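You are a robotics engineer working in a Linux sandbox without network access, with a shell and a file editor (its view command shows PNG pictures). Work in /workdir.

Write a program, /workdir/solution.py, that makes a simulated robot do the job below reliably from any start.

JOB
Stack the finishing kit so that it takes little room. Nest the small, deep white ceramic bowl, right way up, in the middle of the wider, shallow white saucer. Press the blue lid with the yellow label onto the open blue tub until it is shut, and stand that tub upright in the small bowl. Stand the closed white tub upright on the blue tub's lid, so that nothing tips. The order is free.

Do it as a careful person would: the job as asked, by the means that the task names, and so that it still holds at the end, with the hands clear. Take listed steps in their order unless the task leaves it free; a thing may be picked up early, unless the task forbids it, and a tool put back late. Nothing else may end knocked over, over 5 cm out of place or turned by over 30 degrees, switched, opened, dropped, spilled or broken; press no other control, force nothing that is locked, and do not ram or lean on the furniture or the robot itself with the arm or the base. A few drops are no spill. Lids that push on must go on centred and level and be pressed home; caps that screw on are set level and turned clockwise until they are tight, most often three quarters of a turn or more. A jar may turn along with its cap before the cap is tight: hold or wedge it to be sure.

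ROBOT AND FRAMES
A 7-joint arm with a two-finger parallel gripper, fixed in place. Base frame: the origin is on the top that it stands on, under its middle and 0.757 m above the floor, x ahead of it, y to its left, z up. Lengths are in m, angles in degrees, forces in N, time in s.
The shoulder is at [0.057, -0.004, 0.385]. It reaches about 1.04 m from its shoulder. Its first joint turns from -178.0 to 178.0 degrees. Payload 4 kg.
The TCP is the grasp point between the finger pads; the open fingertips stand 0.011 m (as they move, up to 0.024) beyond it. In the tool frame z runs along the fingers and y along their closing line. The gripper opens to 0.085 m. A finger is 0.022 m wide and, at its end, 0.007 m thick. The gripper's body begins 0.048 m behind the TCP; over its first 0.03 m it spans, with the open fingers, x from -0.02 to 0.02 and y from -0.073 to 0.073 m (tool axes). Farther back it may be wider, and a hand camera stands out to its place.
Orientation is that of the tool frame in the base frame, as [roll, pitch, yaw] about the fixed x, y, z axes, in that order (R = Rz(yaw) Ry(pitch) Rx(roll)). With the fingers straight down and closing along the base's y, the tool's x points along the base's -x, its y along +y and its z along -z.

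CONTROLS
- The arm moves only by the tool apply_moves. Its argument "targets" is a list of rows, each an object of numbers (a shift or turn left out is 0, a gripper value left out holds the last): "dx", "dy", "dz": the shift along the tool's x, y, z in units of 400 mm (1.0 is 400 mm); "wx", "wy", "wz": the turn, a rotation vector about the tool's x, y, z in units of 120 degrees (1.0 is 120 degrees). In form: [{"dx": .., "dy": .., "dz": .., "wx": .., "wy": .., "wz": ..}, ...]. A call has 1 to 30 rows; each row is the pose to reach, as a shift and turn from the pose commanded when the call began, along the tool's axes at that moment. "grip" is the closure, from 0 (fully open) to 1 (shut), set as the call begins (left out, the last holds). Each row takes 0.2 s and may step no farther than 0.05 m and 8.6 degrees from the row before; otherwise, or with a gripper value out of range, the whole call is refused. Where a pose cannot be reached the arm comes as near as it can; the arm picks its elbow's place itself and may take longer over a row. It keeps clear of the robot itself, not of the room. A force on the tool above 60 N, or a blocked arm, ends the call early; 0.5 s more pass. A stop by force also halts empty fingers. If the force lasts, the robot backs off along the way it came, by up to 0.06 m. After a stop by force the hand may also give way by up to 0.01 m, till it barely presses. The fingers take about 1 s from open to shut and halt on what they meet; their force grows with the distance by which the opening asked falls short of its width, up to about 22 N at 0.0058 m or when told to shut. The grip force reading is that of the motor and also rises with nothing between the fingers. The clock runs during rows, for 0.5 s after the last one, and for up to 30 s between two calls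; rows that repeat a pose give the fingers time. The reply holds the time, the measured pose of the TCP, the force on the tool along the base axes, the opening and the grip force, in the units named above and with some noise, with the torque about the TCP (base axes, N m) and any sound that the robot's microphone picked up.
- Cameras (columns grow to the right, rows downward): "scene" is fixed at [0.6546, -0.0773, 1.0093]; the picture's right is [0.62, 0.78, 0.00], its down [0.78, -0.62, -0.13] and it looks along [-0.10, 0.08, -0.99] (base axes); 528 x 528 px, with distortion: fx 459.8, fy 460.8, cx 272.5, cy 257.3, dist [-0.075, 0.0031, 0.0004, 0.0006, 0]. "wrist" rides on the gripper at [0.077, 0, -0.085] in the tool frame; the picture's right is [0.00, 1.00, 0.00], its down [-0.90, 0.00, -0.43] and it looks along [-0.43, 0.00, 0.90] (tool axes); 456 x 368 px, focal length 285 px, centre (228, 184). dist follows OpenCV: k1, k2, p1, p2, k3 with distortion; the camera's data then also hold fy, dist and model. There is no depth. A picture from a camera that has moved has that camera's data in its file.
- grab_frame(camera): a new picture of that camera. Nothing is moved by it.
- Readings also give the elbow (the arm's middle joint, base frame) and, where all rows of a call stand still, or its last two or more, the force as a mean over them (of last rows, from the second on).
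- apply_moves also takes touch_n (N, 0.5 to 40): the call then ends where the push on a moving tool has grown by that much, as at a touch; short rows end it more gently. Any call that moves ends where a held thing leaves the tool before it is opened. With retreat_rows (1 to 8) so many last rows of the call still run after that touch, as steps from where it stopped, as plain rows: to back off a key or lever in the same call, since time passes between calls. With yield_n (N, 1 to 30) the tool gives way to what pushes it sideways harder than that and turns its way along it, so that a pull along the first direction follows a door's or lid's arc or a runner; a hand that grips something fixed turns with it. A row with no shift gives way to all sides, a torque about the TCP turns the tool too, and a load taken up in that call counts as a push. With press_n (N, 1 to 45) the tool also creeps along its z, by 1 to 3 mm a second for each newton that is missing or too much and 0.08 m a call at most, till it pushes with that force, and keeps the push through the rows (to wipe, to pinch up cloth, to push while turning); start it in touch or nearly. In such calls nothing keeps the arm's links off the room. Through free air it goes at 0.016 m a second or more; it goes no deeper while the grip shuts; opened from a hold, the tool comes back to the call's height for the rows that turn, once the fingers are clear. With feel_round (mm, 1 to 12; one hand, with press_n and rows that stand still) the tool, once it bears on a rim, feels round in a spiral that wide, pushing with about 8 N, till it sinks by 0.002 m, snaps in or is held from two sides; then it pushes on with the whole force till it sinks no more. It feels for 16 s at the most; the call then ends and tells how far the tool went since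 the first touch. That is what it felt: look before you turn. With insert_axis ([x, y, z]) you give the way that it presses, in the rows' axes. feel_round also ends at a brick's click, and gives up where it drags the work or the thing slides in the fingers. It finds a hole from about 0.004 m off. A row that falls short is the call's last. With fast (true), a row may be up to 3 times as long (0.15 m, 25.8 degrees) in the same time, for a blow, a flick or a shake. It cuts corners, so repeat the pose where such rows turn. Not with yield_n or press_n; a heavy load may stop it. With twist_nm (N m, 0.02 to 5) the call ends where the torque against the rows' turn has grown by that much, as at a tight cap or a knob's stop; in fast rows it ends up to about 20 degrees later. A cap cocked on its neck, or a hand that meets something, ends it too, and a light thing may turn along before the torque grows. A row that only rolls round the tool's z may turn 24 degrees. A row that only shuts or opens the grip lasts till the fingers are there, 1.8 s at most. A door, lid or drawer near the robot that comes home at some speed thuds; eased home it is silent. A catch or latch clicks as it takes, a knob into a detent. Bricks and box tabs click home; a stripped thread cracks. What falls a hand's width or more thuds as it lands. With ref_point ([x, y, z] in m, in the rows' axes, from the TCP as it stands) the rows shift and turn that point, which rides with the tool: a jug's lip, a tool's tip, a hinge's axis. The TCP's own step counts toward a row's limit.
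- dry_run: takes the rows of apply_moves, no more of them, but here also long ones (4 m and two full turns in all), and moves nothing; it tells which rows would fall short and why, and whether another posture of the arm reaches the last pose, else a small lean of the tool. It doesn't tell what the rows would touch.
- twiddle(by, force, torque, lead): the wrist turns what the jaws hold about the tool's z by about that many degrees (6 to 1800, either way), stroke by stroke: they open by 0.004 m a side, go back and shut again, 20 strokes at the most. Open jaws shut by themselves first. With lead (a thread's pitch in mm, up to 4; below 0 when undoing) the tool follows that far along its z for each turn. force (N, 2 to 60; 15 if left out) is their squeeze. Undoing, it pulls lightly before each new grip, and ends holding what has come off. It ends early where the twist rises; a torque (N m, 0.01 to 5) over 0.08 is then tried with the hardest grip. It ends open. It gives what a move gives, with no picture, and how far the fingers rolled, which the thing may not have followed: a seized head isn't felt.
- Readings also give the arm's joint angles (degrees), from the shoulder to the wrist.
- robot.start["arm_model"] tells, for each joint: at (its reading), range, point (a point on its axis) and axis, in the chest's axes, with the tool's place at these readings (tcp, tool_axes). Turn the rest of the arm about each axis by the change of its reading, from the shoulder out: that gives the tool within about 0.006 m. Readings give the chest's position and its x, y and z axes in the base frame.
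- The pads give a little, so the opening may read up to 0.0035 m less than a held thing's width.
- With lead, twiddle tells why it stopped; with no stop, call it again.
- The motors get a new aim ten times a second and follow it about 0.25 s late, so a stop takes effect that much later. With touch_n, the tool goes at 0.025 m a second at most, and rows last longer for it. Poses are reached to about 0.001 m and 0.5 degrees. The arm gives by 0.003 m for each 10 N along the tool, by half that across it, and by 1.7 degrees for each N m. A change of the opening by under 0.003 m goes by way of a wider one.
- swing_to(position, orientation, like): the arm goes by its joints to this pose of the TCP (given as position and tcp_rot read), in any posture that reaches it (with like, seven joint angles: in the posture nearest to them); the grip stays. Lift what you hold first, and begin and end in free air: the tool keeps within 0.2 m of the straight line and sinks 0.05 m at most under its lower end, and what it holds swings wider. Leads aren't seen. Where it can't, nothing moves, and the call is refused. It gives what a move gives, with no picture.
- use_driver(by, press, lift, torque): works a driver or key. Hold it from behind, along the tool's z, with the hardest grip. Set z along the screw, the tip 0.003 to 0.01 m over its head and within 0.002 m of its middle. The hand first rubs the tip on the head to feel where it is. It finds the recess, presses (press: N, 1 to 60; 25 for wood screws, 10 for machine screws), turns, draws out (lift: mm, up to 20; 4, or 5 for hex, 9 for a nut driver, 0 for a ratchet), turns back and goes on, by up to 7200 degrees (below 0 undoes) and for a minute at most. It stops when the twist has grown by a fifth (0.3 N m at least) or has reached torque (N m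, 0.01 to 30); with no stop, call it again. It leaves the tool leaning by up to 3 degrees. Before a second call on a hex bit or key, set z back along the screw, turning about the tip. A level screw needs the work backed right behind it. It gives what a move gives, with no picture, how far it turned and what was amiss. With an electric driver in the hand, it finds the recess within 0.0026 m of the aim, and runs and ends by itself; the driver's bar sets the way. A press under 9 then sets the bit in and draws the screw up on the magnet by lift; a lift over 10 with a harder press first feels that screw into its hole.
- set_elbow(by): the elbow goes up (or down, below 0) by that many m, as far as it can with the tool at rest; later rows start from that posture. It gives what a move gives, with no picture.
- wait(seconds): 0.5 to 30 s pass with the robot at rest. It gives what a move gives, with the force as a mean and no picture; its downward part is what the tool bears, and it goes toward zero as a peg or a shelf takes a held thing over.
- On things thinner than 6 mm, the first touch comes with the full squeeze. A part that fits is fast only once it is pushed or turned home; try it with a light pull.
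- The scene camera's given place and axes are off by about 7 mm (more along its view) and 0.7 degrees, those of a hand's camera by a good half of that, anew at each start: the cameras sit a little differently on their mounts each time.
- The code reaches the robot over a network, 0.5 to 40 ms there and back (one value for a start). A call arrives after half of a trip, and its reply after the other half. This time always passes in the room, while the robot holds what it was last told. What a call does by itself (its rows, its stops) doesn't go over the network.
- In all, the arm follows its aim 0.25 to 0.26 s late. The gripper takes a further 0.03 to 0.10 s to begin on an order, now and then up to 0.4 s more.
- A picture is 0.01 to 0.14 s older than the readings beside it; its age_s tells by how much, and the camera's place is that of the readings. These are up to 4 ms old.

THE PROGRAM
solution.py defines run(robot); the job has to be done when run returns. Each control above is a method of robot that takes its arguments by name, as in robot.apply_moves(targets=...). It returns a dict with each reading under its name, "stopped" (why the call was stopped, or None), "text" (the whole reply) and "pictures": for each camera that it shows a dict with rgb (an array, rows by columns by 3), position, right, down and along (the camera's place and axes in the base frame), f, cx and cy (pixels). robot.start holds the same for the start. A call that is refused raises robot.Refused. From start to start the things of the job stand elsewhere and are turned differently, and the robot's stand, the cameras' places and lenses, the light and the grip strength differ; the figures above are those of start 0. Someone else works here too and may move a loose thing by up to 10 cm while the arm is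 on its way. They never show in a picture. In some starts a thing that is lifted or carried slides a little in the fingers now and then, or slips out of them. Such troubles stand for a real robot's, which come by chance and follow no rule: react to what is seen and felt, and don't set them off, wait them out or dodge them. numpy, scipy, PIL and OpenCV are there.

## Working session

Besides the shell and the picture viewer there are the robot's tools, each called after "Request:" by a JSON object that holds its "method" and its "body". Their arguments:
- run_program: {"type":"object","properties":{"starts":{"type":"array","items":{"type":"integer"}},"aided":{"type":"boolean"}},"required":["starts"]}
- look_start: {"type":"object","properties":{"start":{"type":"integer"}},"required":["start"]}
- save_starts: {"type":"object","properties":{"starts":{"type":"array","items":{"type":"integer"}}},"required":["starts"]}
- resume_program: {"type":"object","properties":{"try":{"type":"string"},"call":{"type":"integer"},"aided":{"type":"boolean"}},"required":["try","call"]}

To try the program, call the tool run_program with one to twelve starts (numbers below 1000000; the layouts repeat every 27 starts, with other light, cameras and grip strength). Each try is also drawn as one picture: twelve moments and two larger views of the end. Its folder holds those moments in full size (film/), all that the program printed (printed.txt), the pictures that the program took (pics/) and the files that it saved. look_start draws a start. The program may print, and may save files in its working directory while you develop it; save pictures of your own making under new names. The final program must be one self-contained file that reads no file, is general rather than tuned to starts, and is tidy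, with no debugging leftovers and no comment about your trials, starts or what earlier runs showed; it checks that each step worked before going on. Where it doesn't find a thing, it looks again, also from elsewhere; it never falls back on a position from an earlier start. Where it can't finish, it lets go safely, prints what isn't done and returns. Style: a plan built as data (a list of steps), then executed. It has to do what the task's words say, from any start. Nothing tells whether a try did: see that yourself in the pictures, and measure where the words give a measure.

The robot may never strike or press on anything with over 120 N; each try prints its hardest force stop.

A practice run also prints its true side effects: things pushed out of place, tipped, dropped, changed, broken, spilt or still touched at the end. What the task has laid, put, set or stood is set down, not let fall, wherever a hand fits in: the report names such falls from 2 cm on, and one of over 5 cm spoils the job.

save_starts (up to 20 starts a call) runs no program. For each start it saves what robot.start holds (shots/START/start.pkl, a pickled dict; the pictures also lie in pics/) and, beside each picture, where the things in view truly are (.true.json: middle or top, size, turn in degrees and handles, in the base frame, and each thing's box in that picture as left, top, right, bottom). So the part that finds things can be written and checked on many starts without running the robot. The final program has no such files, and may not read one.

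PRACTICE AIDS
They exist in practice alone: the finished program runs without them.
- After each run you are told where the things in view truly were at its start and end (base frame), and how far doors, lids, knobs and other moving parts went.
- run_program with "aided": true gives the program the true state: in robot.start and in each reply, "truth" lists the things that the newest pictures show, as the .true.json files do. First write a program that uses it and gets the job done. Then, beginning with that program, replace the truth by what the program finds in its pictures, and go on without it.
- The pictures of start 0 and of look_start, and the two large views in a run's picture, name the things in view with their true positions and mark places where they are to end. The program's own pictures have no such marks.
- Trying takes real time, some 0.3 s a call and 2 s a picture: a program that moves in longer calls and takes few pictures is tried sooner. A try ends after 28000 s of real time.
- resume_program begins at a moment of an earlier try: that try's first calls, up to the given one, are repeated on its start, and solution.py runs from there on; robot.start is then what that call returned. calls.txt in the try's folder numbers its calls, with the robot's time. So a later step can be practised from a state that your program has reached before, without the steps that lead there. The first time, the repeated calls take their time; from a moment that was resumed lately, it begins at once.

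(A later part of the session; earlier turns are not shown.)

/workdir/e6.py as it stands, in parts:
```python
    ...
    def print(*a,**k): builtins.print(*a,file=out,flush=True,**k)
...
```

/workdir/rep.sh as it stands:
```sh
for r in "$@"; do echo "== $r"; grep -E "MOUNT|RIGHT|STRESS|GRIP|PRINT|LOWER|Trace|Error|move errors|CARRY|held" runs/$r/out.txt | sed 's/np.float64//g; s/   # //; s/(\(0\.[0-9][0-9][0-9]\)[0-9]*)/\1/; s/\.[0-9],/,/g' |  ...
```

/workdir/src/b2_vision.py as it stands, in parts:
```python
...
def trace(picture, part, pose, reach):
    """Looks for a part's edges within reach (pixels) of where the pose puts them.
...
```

Request:
{"method": "run_program", "body": {"starts": [118,127,131,134,137,142], "aided": true}}

```text
start 118: the program ran to its end; ended at 478 s after 255 calls; force stops 0; side effects: none; picture: runs/016_start118/film.png
truly, at the start (base frame, m): dip dish middle [0.91, -0.091, 0.015], turned -49.0 degrees; trinket dish middle [0.677, -0.023, 0.012], turned 77.0 degrees; flux tub middle [0.693, 0.23, 0.011], turned 169.0 degrees; wax tub middle [0.38, 0.0, 0.014], turned 0.0 degrees; flux tub lid middle [0.67, 0.17, 0.005], turned 0.0 degrees; guitar pick middle [0.521, 0.188, 0.004], turned 40.0 degrees; guitar jack plug middle [0.505, 0.474, 0.01], turned 0.0 degrees; tailpiece middle [0.252, 0.44, 0.076], slid to 0.0 (shut -0.003, open 0.003); rosewood offcut middle [0.69, 0.32, 0.004], turned -4.0 degrees; wax tub lid middle [0.38, 0.0, 0.026], turned 0.0 degrees; input jack plug middle [0.648, 0.652, 0.199], turned 0.0 degrees
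truly, at the end (base frame, m): dip dish middle [0.678, -0.02, 0.023], turned -67.0 degrees; trinket dish middle [0.677, -0.02, 0.012], turned 76.0 degrees; flux tub lid middle [0.679, -0.02, 0.036], turned -48.0 degrees; wax tub lid middle [0.679, -0.018, 0.067], turned -42.0 degrees; brown flux dauber middle [0.835, 0.165, 0.035], turned 0.0 degrees; guitar pick middle [0.521, 0.188, 0.004], turned 40.0 degrees; wiring jig middle [0.84, 0.25, 0.018], turned 8.0 degrees; rosewood offcut middle [0.69, 0.32, 0.004], turned -4.0 degrees
truly, parts that move: tailpiece slides from -3 (shut) to 3 (open) mm: 0 at the start, 0 to 0 on the way, 0 at the end
Trying again: a move ended early (stopped in row 14: the held thing left the tool; the commanded pose is now the measured one).
Trying again: stress drop.

start 127: the program ran to its end; ended at 495 s after 268 calls; force stops 0; side effects: none; picture: runs/016_start127/film.png
truly, at the start (base frame, m): dip dish middle [0.768, -0.083, 0.015], turned 96.0 degrees; trinket dish middle [0.602, -0.016, 0.012], turned 118.0 degrees; flux tub middle [0.804, 0.236, 0.011], turned 14.0 degrees; wax tub middle [0.48, 0.0, 0.014], turned 0.0 degrees; flux tub lid middle [0.77, 0.17, 0.005], turned 0.0 degrees; bass tailpiece stud middle [0.348, 0.398, 0.079], turned to -0.0 degrees (shut -720.0, open 720.0); tailpiece middle [0.352, 0.44, 0.076], slid to 0.0 (shut -0.003, open 0.003); treble tailpiece stud middle [0.355, 0.482, 0.079], turned to -0.0 degrees (shut -720.0, open 720.0); guitar volume knob middle [0.376, 0.52, 0.078], turned to 300.0 degrees (shut 0.0, open 300.0); guitar strap middle [0.248, 0.309, 0.009]; electric guitar middle [0.008, 0.467, 0.047], turned -5.0 degrees; guitar bass-cut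 knob middle [0.413, 0.559, 0.071], turned to 0.0 degrees (shut 0.0, open 300.0); guitar pick middle [0.621, 0.188, 0.004], turned 40.0 degrees; guitar tone knob middle [0.353, 0.565, 0.074], turned to 300.0 degrees (shut 0.0, open 300.0); notched straightedge middle [0.212, 0.279, 0.004], turned -15.0 degrees; guitar jack plug middle [0.605, 0.474, 0.01], turned 0.0 degrees
truly, at the end (base frame, m): dip dish middle [0.601, -0.018, 0.023], turned 90.0 degrees; trinket dish middle [0.602, -0.016, 0.012], turned 118.0 degrees; flux tub lid middle [0.603, -0.017, 0.036], turned 116.0 degrees; wax tub lid middle [0.604, -0.018, 0.067], turned -32.0 degrees; guitar pick middle [0.621, 0.188, 0.004], turned 40.0 degrees
truly, parts that move: bass tailpiece stud turns from -720 (shut) to 720 (open) degrees: -0 at the start, -0 to -0 on the way, -0 at the end; tailpiece slides from -3 (shut) to 3 (open) mm: 0 at the start, 0 to 0 on the way, 0 at the end; treble tailpiece stud turns from -720 (shut) to 720 (open) degrees: -0 at the start, -0 to -0 on the way, -0 at the end; guitar volume knob turns from 0 (shut) to 300 (open) degrees: 300 at the start, 300 to 300 on the way, 300 at the end; guitar bass-cut knob turns from 0 (shut) to 300 (open) degrees: 0 at the start, 0 to 0 on the way, 0 at the end; guitar tone knob turns from 0 (shut) to 300 (open) degrees: 300 at the start, 300 to 300 on the way, 300 at the end; capo lever turns from 0 (shut) to 25 (open) degrees: -0 at the start, -0 to -0 on the way, -0 at the end
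Trying again: stress drop.
Trying again: stress drop.

start 131: the program ran to its end; ended at 461 s after 276 calls; force stops 0; side effects: none; picture: runs/016_start131/film.png
truly, at the start (base frame, m): dip dish middle [0.764, 0.557, 0.012], turned 148.0 degrees; trinket dish middle [0.852, 0.307, 0.009], turned -102.0 degrees; flux tub middle [0.646, 0.445, 0.008], turned -113.0 degrees; wax tub middle [0.8, 0.08, 0.011], turned 90.0 degrees; flux tub lid middle [0.63, 0.37, 0.002], turned 90.0 degrees; amplifier gain knob middle [0.146, 0.4, 0.196], turned to 135.0 degrees (shut 0.0, open 270.0); rosewood offcut middle [0.48, 0.39, 0.001], turned 86.0 degrees; microfibre cloth middle [0.322, 0.407, 0.0]; amplifier volume knob middle [0.146, 0.462, 0.196], turned to 135.0 degrees (shut 0.0, open 270.0); guitar jack plug middle [0.326, 0.205, 0.007], turned 90.0 degrees; amplifier power switch middle [0.151, 0.525, 0.2], turned to -18.0 degrees (shut -18.0, open 18.0); grey oil dauber middle [0.34, 0.55, 0.032], turned 90.0 degrees; white wax dauber middle [0.28, 0.545, 0.032], turned 90.0 degrees; wiring jig middle [0.55, 0.54, 0.015], turned 98.0 degrees; practice amplifier middle [0.12, 0.44, 0.093], turned 90.0 degrees; guitar pick middle [0.612, 0.222, 0.001], turned 130.0 degrees
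truly, at the end (base frame, m): dip dish middle [0.852, 0.309, 0.02], turned 167.0 degrees; trinket dish middle [0.852, 0.307, 0.009], turned -102.0 degrees; flux tub lid middle [0.851, 0.308, 0.033], turned 89.0 degrees; wax tub lid middle [0.852, 0.308, 0.064], turned 165.0 degrees; guitar pick middle [0.612, 0.222, 0.001], turned 130.0 degrees; brown flux dauber middle [0.635, 0.535, 0.032], turned 90.0 degrees; rosewood offcut middle [0.48, 0.39, 0.001], turned 86.0 degrees
truly, parts that move: amplifier gain knob turns from 0 (shut) to 270 (open) degrees: 135 at the start, 135 to 135 on the way, 135 at the end; amplifier volume knob turns from 0 (shut) to 270 (open) degrees: 135 at the start, 135 to 135 on the way, 135 at the end; amplifier power switch turns from -18 (shut) to 18 (open) degrees: -18 at the start, -18 to -18 on the way, -18 at the end; bass tailpiece stud turns from -720 (shut) to 720 (open) degrees: -0 at the start, -0 to -0 on the way, -0 at the end; tailpiece slides from -3 (shut) to 3 (open) mm: 0 at the start, 0 to 0 on the way, 0 at the end; treble tailpiece stud turns from -720 (shut) to 720 (open) degrees: -0 at the start, -0 to -0 on the way, -0 at the end
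Trying again: stress drop.
Trying again: stress drop.
Trying again: a move ended early (stopped in row 9: the held thing left the tool; the commanded pose is now the measured one).

start 134: the program ran to its end; ended at 506 s after 271 calls; force stops 0; side effects: none; picture: runs/016_start134/film.png
truly, at the start (base frame, m): dip dish middle [0.78, 0.531, 0.012], turned 76.0 degrees; trinket dish middle [0.851, 0.276, 0.009], turned 141.0 degrees; flux tub middle [0.429, 0.538, 0.008], turned -56.0 degrees; wax tub middle [0.8, 0.08, 0.011], turned 90.0 degrees; flux tub lid middle [0.63, 0.37, 0.002], turned 90.0 degrees; bass tailpiece stud middle [0.402, -0.052, 0.076], turned to -0.0 degrees (shut -720.0, open 720.0); tailpiece middle [0.36, -0.048, 0.073], slid to 0.0 (shut -0.003, open 0.003); guitar strap middle [0.491, -0.152, 0.006]; notched straightedge middle [0.521, -0.188, 0.001], turned 75.0 degrees; treble tailpiece stud middle [0.318, -0.045, 0.076], turned to -0.0 degrees (shut -720.0, open 720.0); electric guitar middle [0.333, -0.392, 0.044], turned 85.0 degrees; guitar volume knob middle [0.28, -0.023, 0.075], turned to 300.0 degrees (shut 0.0, open 300.0); capo lever middle [0.527, -0.308, 0.007], turned to -0.0 degrees (shut 0.0, open 25.0); capo middle [0.523, -0.306, 0.008], turned 75.0 degrees; guitar tone knob middle [0.235, -0.047, 0.071], turned to 300.0 degrees (shut 0.0, open 300.0); guitar bass-cut knob middle [0.241, 0.013, 0.068], turned to 0.0 degrees (shut 0.0, open 300.0)
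truly, at the end (base frame, m): dip dish middle [0.848, 0.277, 0.02], turned 70.0 degrees; trinket dish middle [0.851, 0.277, 0.009], turned 141.0 degrees; wax tub middle [0.824, 0.269, 0.051], turned 170.0 degrees; flux tub lid middle [0.849, 0.277, 0.033], turned 60.0 degrees; wax tub lid middle [0.821, 0.267, 0.064], turned 170.0 degrees; guitar pick middle [0.612, 0.222, 0.001], turned 130.0 degrees; brown flux dauber middle [0.635, 0.535, 0.032], turned 90.0 degrees
truly, parts that move: bass tailpiece stud turns from -720 (shut) to 720 (open) degrees: -0 at the start, -0 to -0 on the way, -0 at the end; tailpiece slides from -3 (shut) to 3 (open) mm: 0 at the start, 0 to 0 on the way, 0 at the end; treble tailpiece stud turns from -720 (shut) to 720 (open) degrees: -0 at the start, -0 to -0 on the way, -0 at the end; guitar volume knob turns from 0 (shut) to 300 (open) degrees: 300 at the start, 300 to 300 on the way, 300 at the end; capo lever turns from 0 (shut) to 25 (open) degrees: -0 at the start, -0 to -0 on the way, -0 at the end; guitar tone knob turns from 0 (shut) to 300 (open) degrees: 300 at the start, 300 to 300 on the way, 300 at the end; guitar bass-cut knob turns from 0 (shut) to 300 (open) degrees: 0 at the start, 0 to 0 on the way, 0 at the end; amplifier gain knob turns from 0 (shut) to 270 (open) degrees: 135 at the start, 135 to 135 on the way, 135 at the end
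Trying again: stress drop.
Trying again: stress drop.
Trying again: the fingers did not close on the blue lid.
Trying again: stress drop.
Trying again: stress drop.
Trying again: the shut blue tub is out of reach with this grip.
Giving up: the toppled white tub is out of reach.
Not done: stand the white tub on the blue tub.

start 137: the program ran to its end; ended at 300 s after 166 calls; force stops 0; side effects: none; picture: runs/016_start137/film.png
truly, at the start (base frame, m): dip dish middle [0.728, 0.599, 0.012], turned 117.0 degrees; trinket dish middle [0.781, 0.196, 0.009], turned -79.0 degrees; flux tub middle [0.615, 0.438, 0.008], turned 113.0 degrees; wax tub middle [0.8, 0.08, 0.011], turned 90.0 degrees; flux tub lid middle [0.63, 0.37, 0.002], turned 90.0 degrees; guitar pick middle [0.612, 0.222, 0.001], turned 130.0 degrees; rosewood offcut middle [0.48, 0.39, 0.001], turned 86.0 degrees; guitar jack plug middle [0.326, 0.205, 0.007], turned 90.0 degrees; input jack plug middle [0.148, 0.348, 0.196], turned 90.0 degrees; bass tailpiece stud middle [0.402, -0.052, 0.076], turned to -0.0 degrees (shut -720.0, open 720.0); microfibre cloth middle [0.322, 0.407, 0.0]; tailpiece middle [0.36, -0.048, 0.073], slid to 0.0 (shut -0.003, open 0.003); amplifier gain knob middle [0.146, 0.4, 0.196], turned to 135.0 degrees (shut 0.0, open 270.0); treble tailpiece stud middle [0.318, -0.045, 0.076], turned to -0.0 degrees (shut -720.0, open 720.0); wiring jig middle [0.55, 0.54, 0.015], turned 98.0 degrees; brown flux dauber middle [0.635, 0.535, 0.032], turned 90.0 degrees
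truly, at the end (base frame, m): dip dish middle [0.783, 0.193, 0.02], turned 102.0 degrees; trinket dish middle [0.782, 0.194, 0.009], turned -79.0 degrees; flux tub lid middle [0.783, 0.193, 0.033], turned 23.0 degrees; wax tub lid middle [0.783, 0.193, 0.064], turned 168.0 degrees; guitar pick middle [0.612, 0.222, 0.001], turned 130.0 degrees; rosewood offcut middle [0.48, 0.39, 0.001], turned 86.0 degrees; bass tailpiece stud middle [0.402, -0.052, 0.076], turned to -0.0 degrees (shut -720.0, open 720.0)
truly, parts that move: bass tailpiece stud turns from -720 (shut) to 720 (open) degrees: -0 at the start, -0 to -0 on the way, -0 at the end; tailpiece slides from -3 (shut) to 3 (open) mm: 0 at the start, 0 to 0 on the way, 0 at the end; amplifier gain knob turns from 0 (shut) to 270 (open) degrees: 135 at the start, 135 to 135 on the way, 135 at the end; treble tailpiece stud turns from -720 (shut) to 720 (open) degrees: -0 at the start, -0 to -0 on the way, -0 at the end

start 142: the program ran to its end; ended at 901 s after 455 calls; force stops 0; side effects: none; picture: runs/016_start142/film.png
truly, at the start (base frame, m): dip dish middle [0.732, 0.553, 0.012], turned 87.0 degrees; trinket dish middle [0.897, 0.26, 0.009], turned 114.0 degrees; flux tub middle [0.451, 0.521, 0.008], turned 69.0 degrees; flux tub lid middle [0.63, 0.37, 0.002], turned 90.0 degrees; amplifier power switch middle [0.151, 0.525, 0.2], turned to -18.0 degrees (shut -18.0, open 18.0); amplifier volume knob middle [0.146, 0.462, 0.196], turned to 135.0 degrees (shut 0.0, open 270.0); amplifier gain knob middle [0.146, 0.4, 0.196], turned to 135.0 degrees (shut 0.0, open 270.0); input jack plug middle [0.148, 0.348, 0.196], turned 90.0 degrees; practice amplifier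 middle [0.12, 0.44, 0.093], turned 90.0 degrees; soldering heat knob middle [0.216, 0.647, 0.08], turned to 0.0 degrees (shut 0.0, open 270.0); soldering power switch middle [0.219, 0.698, 0.084], turned to -18.0 degrees (shut -18.0, open 18.0); white wax dauber middle [0.28, 0.545, 0.032], turned 90.0 degrees; soldering station middle [0.19, 0.665, 0.035], turned 90.0 degrees; grey oil dauber middle [0.34, 0.55, 0.032], turned 90.0 degrees; microfibre cloth middle [0.322, 0.407, 0.0]; soldering station cord middle [0.02, 0.673, 0.013]
truly, at the end (base frame, m): dip dish middle [0.897, 0.261, 0.02], turned 73.0 degrees; trinket dish middle [0.897, 0.26, 0.009], turned 114.0 degrees; flux tub lid middle [0.898, 0.261, 0.033], turned 21.0 degrees; wax tub lid middle [0.898, 0.262, 0.064], turned 16.0 degrees; guitar pick middle [0.609, 0.22, 0.001], turned 127.0 degrees; brown flux dauber middle [0.635, 0.535, 0.032], turned 90.0 degrees
truly, parts that move: amplifier power switch turns from -18 (shut) to 18 (open) degrees: -18 at the start, -18 to -18 on the way, -18 at the end; amplifier volume knob turns from 0 (shut) to 270 (open) degrees: 135 at the start, 135 to 135 on the way, 135 at the end; amplifier gain knob turns from 0 (shut) to 270 (open) degrees: 135 at the start, 135 to 135 on the way, 135 at the end; soldering heat knob turns from 0 (shut) to 270 (open) degrees: 0 at the start, 0 to 0 on the way, 0 at the end; soldering power switch turns from -18 (shut) to 18 (open) degrees: -18 at the start, -18 to -18 on the way, -18 at the end; bass tailpiece stud turns from -720 (shut) to 720 (open) degrees: -0 at the start, -0 to -0 on the way, -0 at the end; tailpiece slides from -3 (shut) to 3 (open) mm: 0 at the start, 0 to 0 on the way, 0 at the end;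 guitar volume knob turns from 0 (shut) to 300 (open) degrees: 300 at the start, 300 to 300 on the way, 300 at the end
Trying again: stress drop.
Trying again: stress drop.
Trying again: stress drop.
Trying again: the white tub is not where it was.
Trying again: the white tub is not where it was.
Trying again: the white tub is not where it was.
Trying again: the white tub is not where it was.
Trying again: a move ended early (stopped in row 12: the arm was blocked (forearm on something outside); the commanded pose is now the measured one).
Trying again: a move ended early (stopped in row 12: the arm was blocked (forearm on something outside); the commanded pose is now the measured one).
Trying again: a move ended early (stopped in row 6: the held thing left the tool; the commanded pose is now the measured one).
Trying again: a move ended early (stopped in row 10: the held thing left the tool; the commanded pose is now the measured one).
```

```bash
cd /workdir && W=150 sh rep.sh 016_start118 016_start127 016_start131 016_start134 016_start142 | grep -E "==|RIGHT|STRESS|PRINT"; grep -n -B7 -A1 "forearm on" runs/016_start142/trace.txt | grep -v "pic wrist" | cut -c1-200 | head -40
```

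```text
== 016_start118
45 PRINT Trying again: a move ended early (stopped in row 14: the held thing left the tool; the commanded pose is now the measured one).
186 STRESS drop white tub -0.001 [627, -20, 71.3]
188 PRINT Trying again: stress drop.
197 RIGHT cost 2.67 lean -14 heading 145 end -25 end lean 57 tilt 0 [565, 48, 0.0]
== 016_start127
81 STRESS drop blue lid -0.056 [759, 173, 17.6]
83 PRINT Trying again: stress drop.
157 STRESS drop shut blue tub -0.051 [568, 33, 53.8]
159 PRINT Trying again: stress drop.
174 RIGHT cost 4.31 lean 58 heading 330 end 70 end lean -52 tilt 70 [515, 81, -0.2]
== 016_start131
81 STRESS drop blue lid 0.040 [635, 436, 32.7]
83 PRINT Trying again: stress drop.
92 RIGHT cost 1.06 lean 26 heading 36 end 74 end lean -9 tilt 0 [616, 373, -3.0]
172 STRESS drop shut blue tub -0.024 [781, 296, 56.2]
174 PRINT Trying again: stress drop.
201 PRINT Trying again: a move ended early (stopped in row 9: the held thing left the tool; the commanded pose is now the measured one).
== 016_start134
46 STRESS drop small bowl 0.015 [814, 265, 40.2]
48 PRINT Trying again: stress drop.
80 STRESS drop blue lid -0.040 [431, 477, 22.4]
82 PRINT Trying again: stress drop.
105 PRINT Trying again: the fingers did not close on the blue lid.
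170 STRESS drop shut blue tub -0.026 [782, 272, 53.8]
172 PRINT Trying again: stress drop.
235 STRESS drop white tub 0.035 [831, 272, 63.4]
237 PRINT Trying again: stress drop.
259 PRINT Trying again: the shut blue tub is out of reach with this grip.
270 PRINT Giving up: the toppled white tub is out of reach.
271 PRINT Not done: stand the white tub on the blue tub.
== 016_start142
46 STRESS drop small bowl -0.058 [804, 294, 35.3]
48 PRINT Trying again: stress drop.
110 STRESS drop blue lid -0.037 [445, 467, 32.6]
112 PRINT Trying again: stress drop.
216 STRESS drop white tub 0.022 [869, 253, 54.3]
218 PRINT Trying again: stress drop.
233 RIGHT cost 3.34 lean -42 heading 145 end 11 end lean 68 tilt 70 [771, 132, -3.0]
242 PRINT Trying again: the white tub is not where it was.
251 RIGHT cost 10.31 lean -42 heading 252 end 41 end lean 68 tilt 70 [784, 282, -3.0]
260 PRINT Trying again: the white tub is not where it was.
269 RIGHT cost 17.27 lean -42 heading 151 end 80 end lean 68 tilt 70 [750, 250, -3.0]
279 PRINT Trying again: the white tub is not where it was.
289 RIGHT cost 5.44 lean -42 heading 245 end 16 end lean 68 tilt 70 [693, 179, -3.0]
297 PRINT Trying again: the white tub is not where it was.
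307 RIGHT cost 8.80 lean -42 heading 266 end -15 end lean 68 tilt 70 [771, 330, -3.0]
330 RIGHT cost 22.19 lean 30 heading -5 end 14 end lean 77 tilt 0 [752, 304, -3.0]
343 PRINT Trying again: a move ended early (stopped in row 12: the arm was blocked (forearm on something outside); the commanded pose is now the measu
354 RIGHT cost 23.75 lean 26 heading -5 end 4 end lean 81 tilt 0 [714, 290, -3.0]
367 PRINT Trying again: a move ended early (stopped in row 12: the arm was blocked (forearm on something outside); the commanded pose is now the measu
378 RIGHT cost 22.47 lean 30 heading -4 end 30 end lean 77 tilt 0 [790, 423, -3.0]
389 PRINT Trying again: a move ended early (stopped in row 6: the held thing left the tool; the commanded pose is now the measured one).
416 PRINT Trying again: a move ended early (stopped in row 10: the held thing left the tool; the commanded pose is now the measured one).
487-338 apply t688.1 [0.8135, 0.3244, 0.0336] F [0.1, 0.2, 2.1] w 0.0475 {'grip': 1.0} q [25, 81, -13, 38, 44, 41, -59] 
489-   # 339 relook find_again white tub [794.0, 326.4, 15.2] tilt 75.0 err [-0.9, 0.3, 1.0] tt 77 [(0.92, 0.75)]
490-340 apply t690.4 [0.8132, 0.3249, 0.0451] F [0.4, -0.3, -0.2] w 0.0475  q [25, 79, -13, 39, 44, 42, -59] 
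491-341 apply t692.2 [0.8132, 0.3249, 0.0666] F [0.8, 0.1, -0.7] w 0.0475  q [25, 77, -14, 40, 43, 43, -58] 
492-342 apply t694.2 [0.7711, 0.3086, 0.0596] F [1.0, 0.0, -0.6] w 0.0475  q [20, 68, -11, 66, 52, 19, -55] 
493-   # 342 CARRY z [66.9, 58.4, 59.5] bend 0.0
494:343 apply t697.6 [0.7497, 0.3064, 0.1277] F [-0.5, 0.5, -1.3] w 0.0475  q [71, 105, 67, 94, -33, -45, -67] ['the forearm leant on something, up to 29 N', 'stops so far: 1', 'stopped in row 12: the
495:   # 343 PRINT Trying again: a move ended early (stopped in row 12: the arm was blocked (forearm on something outside); the commanded pose is now the measured one).
496-344 apply t701.5 [0.8133, 0.3226, 0.0636] F [0.2, -0.7, -0.1] w 0.0475  q [31, 77, 8, 40, 14, 39, -47] ['the forearm leant on something, up to 8 N', 'stops so far: 1']
--
522-362 apply t741.7 [0.8132, 0.3242, 0.0326] F [-0.5, 0.2, 0.4] w 0.0474 {'grip': 1.0} q [30, 82, 6, 32, 11, 44, -42] ['stops so far: 1']
524-   # 363 relook find_again white tub [793.3, 326.0, 15.2] tilt 75.1 err [-0.7, 1.1, 0.9] tt 77 [(0.95, 0.73)]
525-364 apply t743.9 [0.8134, 0.3238, 0.0449] F [0.5, 0.7, -0.1] w 0.0474  q [30, 81, 6, 32, 11, 45, -41] ['stops so far: 1']
526-365 apply t745.7 [0.8133, 0.3238, 0.0666] F [0.4, -0.5, -0.5] w 0.0474  q [30, 78, 6, 33, 11, 46, -41] ['stops so far: 1']
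527-366 apply t748.0 [0.7337, 0.2912, 0.0578] F [-1.1, -0.9, 0.0] w 0.0474  q [31, 65, 7, 70, 15, 19, -40] ['stops so far: 1']
528-   # 366 CARRY z [66.0, 62.4, 62.2, 57.6] bend 0.0
529:367 apply t751.2 [0.7147, 0.2933, 0.1095] F [1.3, 2.3, 0.1] w 0.0474  q [78, 103, 63, 97, -41, -33, -59] ['the forearm leant on something, up to 44 N', 'stops so far: 2', 'stopped in row 12: the a
530:   # 367 PRINT Trying again: a move ended early (stopped in row 12: the arm was blocked (forearm on something outside); the commanded pose is now the measured one).
531-368 apply t754.9 [0.8128, 0.3246, 0.0655] F [0.6, -0.3, -0.1] w 0.0474  q [32, 79, 16, 33, 0, 46, -37] ['the forearm leant on something, up to 20 N', 'stops so far: 2']
```

```bash
cd /workdir && cat > t31.py <<'E'
import re,glob,numpy as np,sys
for f in sorted(glob.glob('runs/0[0-9][0-9]*/trace.txt')):
    if f<'runs/'+sys.argv[1]: continue
    Q=[(int(m[1]),eval(m[2])) for m in re.finditer(r'^(\d+) \w+ t.* q (\[.*?\])',open(f).read(),re.M)]
    n=np.array([q[0] for q in Q]); q=np.array([q[1] for q in Q])
    flag=(np.abs(q[:,2])>55)|(q[:,1]>95)
    print(f[5:-10],'q2max',q[:,1].max(),'|q3|max',np.abs(q[:,2]).max(),'q6min',q[:,5].min(),'n(q6<5)',(q[:,5]<5).sum(),'leant' if 'leant' in open(f).read() else '',n[flag][:8].tolist() if flag.any() else '')
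E
python3 t31.py 012; sed -n '/# 233 RIGHT/,/# 242 PRINT/p' runs/016_start142/trace.txt | cut -c1-190;  sed -n '/# 237 PRINT/,$p' runs/016_start134/trace.txt | grep "#" | cut -c1-190
```

```text
012_start18 q2max 101 |q3|max 65 q6min -76 n(q6<5) 21  [38, 40, 42, 44, 45, 52, 53]
012_start7 q2max 90 |q3|max 50 q6min -67 n(q6<5) 19  
013_start108 q2max 96 |q3|max 79 q6min -58 n(q6<5) 8  [1, 72, 74, 76, 78, 80, 81]
013_start111 q2max 85 |q3|max 52 q6min -67 n(q6<5) 4  
013_start112 q2max 95 |q3|max 97 q6min -92 n(q6<5) 14  [98, 99, 101, 102, 103, 104, 105, 106]
013_start113 q2max 90 |q3|max 49 q6min -76 n(q6<5) 5  
013_start114 q2max 90 |q3|max 53 q6min -77 n(q6<5) 8  
013_start116 q2max 89 |q3|max 55 q6min -68 n(q6<5) 4  
013_start117 q2max 85 |q3|max 51 q6min -58 n(q6<5) 6  
013_start118 q2max 87 |q3|max 58 q6min -72 n(q6<5) 5  [173]
013_start119 q2max 90 |q3|max 44 q6min -76 n(q6<5) 9  
013_start121 q2max 90 |q3|max 53 q6min -70 n(q6<5) 8  
013_start122 q2max 93 |q3|max 64 q6min -54 n(q6<5) 6  [1, 72, 74, 76, 78, 80, 81]
013_start123 q2max 93 |q3|max 50 q6min -60 n(q6<5) 8  
014_start118 q2max 87 |q3|max 52 q6min -72 n(q6<5) 9  
014_start124 q2max 94 |q3|max 56 q6min -70 n(q6<5) 20  [70, 72, 74]
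014_start125 q2max 87 |q3|max 54 q6min -59 n(q6<5) 2  
014_start127 q2max 86 |q3|max 61 q6min -64 n(q6<5) 2  [157, 158]
014_start128 q2max 89 |q3|max 57 q6min -76 n(q6<5) 9  [287, 290]
014_start129 q2max 90 |q3|max 53 q6min -63 n(q6<5) 2  
015_start118 q2max 86 |q3|max 43 q6min -72 n(q6<5) 5  
015_start125 q2max 96 |q3|max 88 q6min -59 n(q6<5) 8  [114, 175, 176, 177, 178, 179, 180]
015_start127 q2max 84 |q3|max 59 q6min -67 n(q6<5) 11  [279]
015_start128 q2max 90 |q3|max 51 q6min -76 n(q6<5) 12  
015_start129 q2max 87 |q3|max 51 q6min -66 n(q6<5) 21  
016_start118 q2max 106 |q3|max 89 q6min -72 n(q6<5) 14  [212, 213, 214, 215, 216, 217]
016_start127 q2max 94 |q3|max 107 q6min -96 n(q6<5) 10  [187, 188, 189, 190, 191, 192, 193, 194]
016_start131 q2max 91 |q3|max 58 q6min -68 n(q6<5) 4  [103]
016_start134 q2max 90 |q3|max 52 q6min -86 n(q6<5) 18  
016_start137 q2max 90 |q3|max 52 q6min -68 n(q6<5) 4  
016_start142 q2max 105 |q3|max 67 q6min -84 n(q6<5) 23 leant [184, 320, 321, 322, 323, 343, 367, 406]
   # 233 RIGHT cost 3.34 lean -42 heading 145 end 11 end lean 68 tilt 70 [771.7, 132.0, -3.0]
234 apply t444.3 [0.7283, 0.1952, 0.2419] F [0.2, -0.9, 0.3] w 0.0583 {'grip': 0.32} q [0, 50, -31, 69, 33, 46, -18] 
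235 apply t450.9 [0.7301, 0.2484, 0.0784] F [-0.5, -0.5, -0.9] w 0.0583  q [27, 72, -21, 62, 77, 59, 61] 
236 pic wrist relook white tub
   # 236 relook find_again white tub [753.7, 230.7, 27.5] tilt 177.4 err [-0.4, 1.0, -0.4] tt 180 [(0.96, 1.0), (0.99, 1.0)]
237 apply t453.3 [0.7488, 0.2338, 0.0414] F [0.5, -0.1, 0.3] w 0.0583  q [25, 77, -20, 59, 79, 57, 61] 
238 pic wrist relook white tub
   # 238 relook find_again white tub [753.8, 230.9, 27.4] tilt 177.3 err [-0.4, 1.0, -0.5] tt 180 [(0.96, 1.0)]
239 apply t456.3 [0.7492, 0.2335, 0.0214] F [-0.2, 0.3, 0.2] w 0.0583 {'touch_n': 3} q [25, 79, -20, 57, 80, 56, 60] 
240 pic wrist relook white tub
   # 240 relook find_again white tub [755.2, 229.9, 26.6] tilt 178.8 err [0.7, 0.6, -1.4] tt 180 [(0.51, 1.0)]
241 apply t458.4 [0.7492, 0.234, 0.0216] F [0.6, -0.1, 0.2] w 0.0482 {'grip': 1.0} q [25, 79, -20, 57, 80, 56, 60] 
242 pic wrist relook white tub
   # 242 relook find_again white tub NONE [(0.48, 0.85)]
   # 242 PRINT Trying again: the white tub is not where it was.
   # 237 PRINT Trying again: stress drop.
   # 249 locate recognise white tub NONE [(0.96, 0.78), (0.15, 1.0), (0.22, 0.64)]
   # 249 locate recognise white tub [824.7, 269.6, 37.2] tilt 9.0 err [-0.1, 1.1, -1.2] tt 19 [(0.82, 1.0), (0.71, 1.0), (0.16, 1.0), (0.17, 1.0), (0.12, 1.0), (0.32, 1.0), (0.21, 0.57), (0.
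   # 249 DONE? stand the white tub on the blue tub False
   # 249 GRIP white tub lean 21 swing 0 [[0.0, 19.41], [0.0, 19.42]]
   # 252 relook find_again white tub [824.9, 269.8, 38.0] tilt 9.8 err [-0.2, 1.0, -0.4] tt 19 [(0.94, 1.0)]
   # 254 relook find_again white tub [825.4, 270.1, 37.8] tilt 11.0 err [-0.1, 1.0, -0.7] tt 19 [(0.79, 1.0), (0.74, 1.0)]
   # 256 relook find_again white tub [826.0, 270.5, 37.2] tilt 13.6 err [-0.5, 0.9, -1.5] tt 19 [(0.95, 1.0)]
   # 258 relook find_again white tub [826.3, 272.2, 37.9] tilt 14.9 err [-0.8, 1.4, -1.0] tt 18 [(1.0, 0.73)]
   # 259 PRINT Trying again: the shut blue tub is out of reach with this grip.
   # 260 CARRY z [93.3] bend -0.0
   # 270 locate recognise white tub [820.6, 268.7, 37.3] tilt 0.3 err [-0.4, 1.8, -0.7] tt 18 [(1.0, 0.71), (0.81, 1.0), (0.05, 0.38), (0.72, 1.0), (0.11, 0.37)]
   # 270 locate recognise white tub [820.9, 257.9, 45.5] tilt 28.6 err [-0.1, 3.4, 4.4] tt 18 [(0.79, 1.0), (0.88, 1.0), (0.81, 1.0), (0.92, 1.0)]
   # 270 DONE? stand the white tub on the blue tub False
   # 270 PRINT Giving up: the toppled white tub is out of reach.
   # 271 PRINT Not done: stand the white tub on the blue tub.
   # 271 move errors mean [-0.1, -0.0, 0.0, 0.2] std [0.6, 0.6, 0.7, 0.1] cpu 94 clock 506.3
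```

```bash
cd /workdir && f(){ echo "== $1"; awk -v a=$2 -v b=$3 '$1+0>=a && $1+0<=b && $2!="pic" || /GRIP|RIGHT/ && $2>=a-8 && $2<=b' runs/$1/trace.txt | sed -E 's/ F \[[^]]*\]//; s/ t[0-9.]+//; s/\{.*\}//' | cut -c1-110; }; f 013_start112 93 104; f 013_start108 68 82; f 015_start125 110 116; f 015_start125 172 178; f 012_start18 34 46; f 016_start142 182 185;  f 016_start118 209 214; grep -rl set_elbow --include=*.py . | head
```

```text
== 013_start112
   # 86 GRIP small bowl lean 57 swing -20 [[0.45, -14.73], [0.0, -8.48]]
94 apply [1.0133, 0.0512, 0.0388] w 0.0053  q [9, 94, 17, 23, 33, 9, -72] 
96 apply [1.0131, 0.0514, 0.0504] w 0.0053  q [9, 92, 17, 25, 33, 8, -72] 
97 apply [1.0126, 0.0514, 0.059] w 0.0053  q [10, 91, 17, 27, 33, 8, -72] 
98 apply [0.6205, -0.1284, 0.0872] w 0.0042  q [20, 88, 59, 126, 19, -92, -74] 
99 apply [0.62, -0.1297, 0.087] w 0.0042  q [19, 88, 59, 126, 19, -92, -74] 
101 apply [0.6693, -0.1385, 0.0877] w 0.0042  q [20, 86, 61, 117, 23, -83, -78] 
102 apply [0.6692, -0.1393, 0.0491] w 0.0042  q [19, 90, 58, 114, 18, -82, -77] ['stopped in row 18: the force
103 apply [0.6692, -0.1393, 0.0491] w 0.0181  q [19, 90, 58, 114, 18, -82, -77] 
104 apply [0.6696, -0.1387, 0.1095] w 0.0181  q [20, 83, 63, 118, 26, -82, -79] 
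== 013_start108
69 apply [0.7377, 0.1917, 0.2042] w 0.0852  q [-5, 58, -45, 69, 51, 49, -29] 
   # 70 GRIP blue lid lean 36 swing 70 [[0.7, 83.58], [0.0, 18.34]]
71 apply [0.7376, 0.1917, 0.2043] w 0.0585  q [-5, 58, -45, 69, 51, 49, -28] 
72 apply [0.7674, 0.1454, 0.0834] w 0.0585  q [-18, 92, -79, 39, 48, 67, 72] 
74 apply [0.7691, 0.1658, 0.0451] w 0.0585  q [-16, 95, -77, 37, 48, 64, 74] 
76 apply [0.7686, 0.1661, 0.0254] w 0.0585  q [-15, 96, -77, 36, 48, 63, 75] 
78 apply [0.7686, 0.1661, 0.0255] w 0.0481  q [-15, 96, -77, 36, 48, 63, 75] 
80 apply [0.769, 0.1661, 0.0375] w 0.0481  q [-16, 96, -79, 36, 50, 64, 74] 
81 apply [0.769, 0.1662, 0.0567] w 0.0481  q [-16, 94, -79, 38, 49, 65, 73] 
82 apply [0.7075, 0.2131, 0.0594] w 0.0481  q [20, 60, 3, 94, 13, -11, -15] 
== 015_start125
   # 104 GRIP blue lid lean 6 swing 60 [[0.6, 74.56], [0.0, 19.59]]
110 apply [0.7711, 0.1835, 0.0241] w 0.0583  q [4, 89, -53, 22, 50, 73, 52] 
112 apply [0.7712, 0.1835, 0.0242] w 0.0484  q [4, 89, -53, 22, 50, 73, 52] 
114 apply [0.7709, 0.1836, 0.0355] w 0.0484  q [4, 88, -56, 23, 53, 74, 51] 
115 apply [0.7153, 0.2323, 0.0617] w 0.0484  q [4, 76, -44, 50, 50, 62, -22] 
== 015_start125
172 apply [0.6592, -0.0111, 0.0718] w 0.0477  q [-18, 68, -39, 68, 43, 59, -25] 
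173 apply [0.6587, -0.0111, 0.0958] w 0.0477  q [-19, 66, -41, 68, 42, 62, -25] 
174 apply [0.5708, -0.0559, 0.067] w 0.0477  q [-23, 58, -30, 91, 41, 42, -60] 
175 apply [0.5457, -0.0375, 0.0485] w 0.0477  q [66, 94, 57, 128, 8, -30, -105] 
176 apply [0.5457, -0.0373, 0.0312] w 0.0477  q [66, 96, 56, 126, 6, -30, -105] ['stopped in row 9: the force 
177 apply [0.5457, -0.0373, 0.0311] w 0.0538  q [66, 96, 56, 126, 6, -30, -105] 
178 apply [0.5456, -0.038, 0.0913] w 0.0538  q [65, 87, 61, 131, 12, -31, -102] 
== 012_start18
   # 34 GRIP small bowl lean 66 swing -10 [[0.71, 36.76], [0.0, 51.65]]
35 apply [0.509, 0.5218, 0.2075] w 0.022  q [26, 58, -49, 73, 55, 49, -32] 
36 apply [0.7322, 0.6588, 0.0808] w 0.022  q [59, 91, 44, 45, 15, -19, -76] 
38 apply [0.7558, 0.6814, 0.0626] w 0.022  q [52, 96, 38, 26, 23, -8, -78] 
40 apply [0.7555, 0.6819, 0.0375] w 0.022  q [50, 101, 39, 19, 21, -5, -77] 
42 apply [0.7556, 0.6821, 0.0381] w 0.0051  q [50, 100, 39, 19, 21, -5, -77] 
44 apply [0.7564, 0.6808, 0.0486] w 0.0051  q [51, 99, 39, 22, 22, -7, -77] 
45 apply [0.7566, 0.6815, 0.0598] w 0.0051  q [52, 97, 37, 25, 23, -7, -77] 
46 apply [0.5132, 0.5062, 0.0851] w 0.0045  q [72, 81, 43, 109, 11, -76, -59] 
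== 016_start142
182 apply [0.8932, 0.2603, 0.1137] w 0.0546  q [25, 83, 53, 22, 120, -54, -167] 
183 apply [0.8461, 0.2728, 0.2182] w 0.0546  q [30, 72, 55, 28, 123, -66, -168] 
184 apply [0.8188, 0.2634, 0.3791] w 0.0546  q [25, 63, 59, 14, 124, -84, -175] 
185 swing [0.5374, 0.1497, 0.3806] w 0.0546  q [-7, 9, -28, 113, 13, 23, -12] 
== 016_start118
209 apply [0.592, 0.0423, 0.0585] w 0.0472  q [-18, 65, -48, 98, 82, 51, 72] 
210 apply [0.5893, 0.0365, 0.0621] w 0.0472  q [-14, 64, -34, 78, 35, 55, -43] 
211 apply [0.5892, 0.0362, 0.062] w 0.0472  q [-15, 63, -32, 79, 32, 53, -49] 
212 apply [0.5559, 0.0519, 0.0514] w 0.0472  q [83, 103, 58, 125, -4, -26, -106] 
213 apply [0.5556, 0.051, 0.0307] w 0.0472  q [83, 106, 56, 123, -7, -25, -107] ['stopped in row 11: the force
214 apply [0.5553, 0.052, 0.0308] w 0.0543  q [83, 106, 56, 123, -7, -25, -107] 
```

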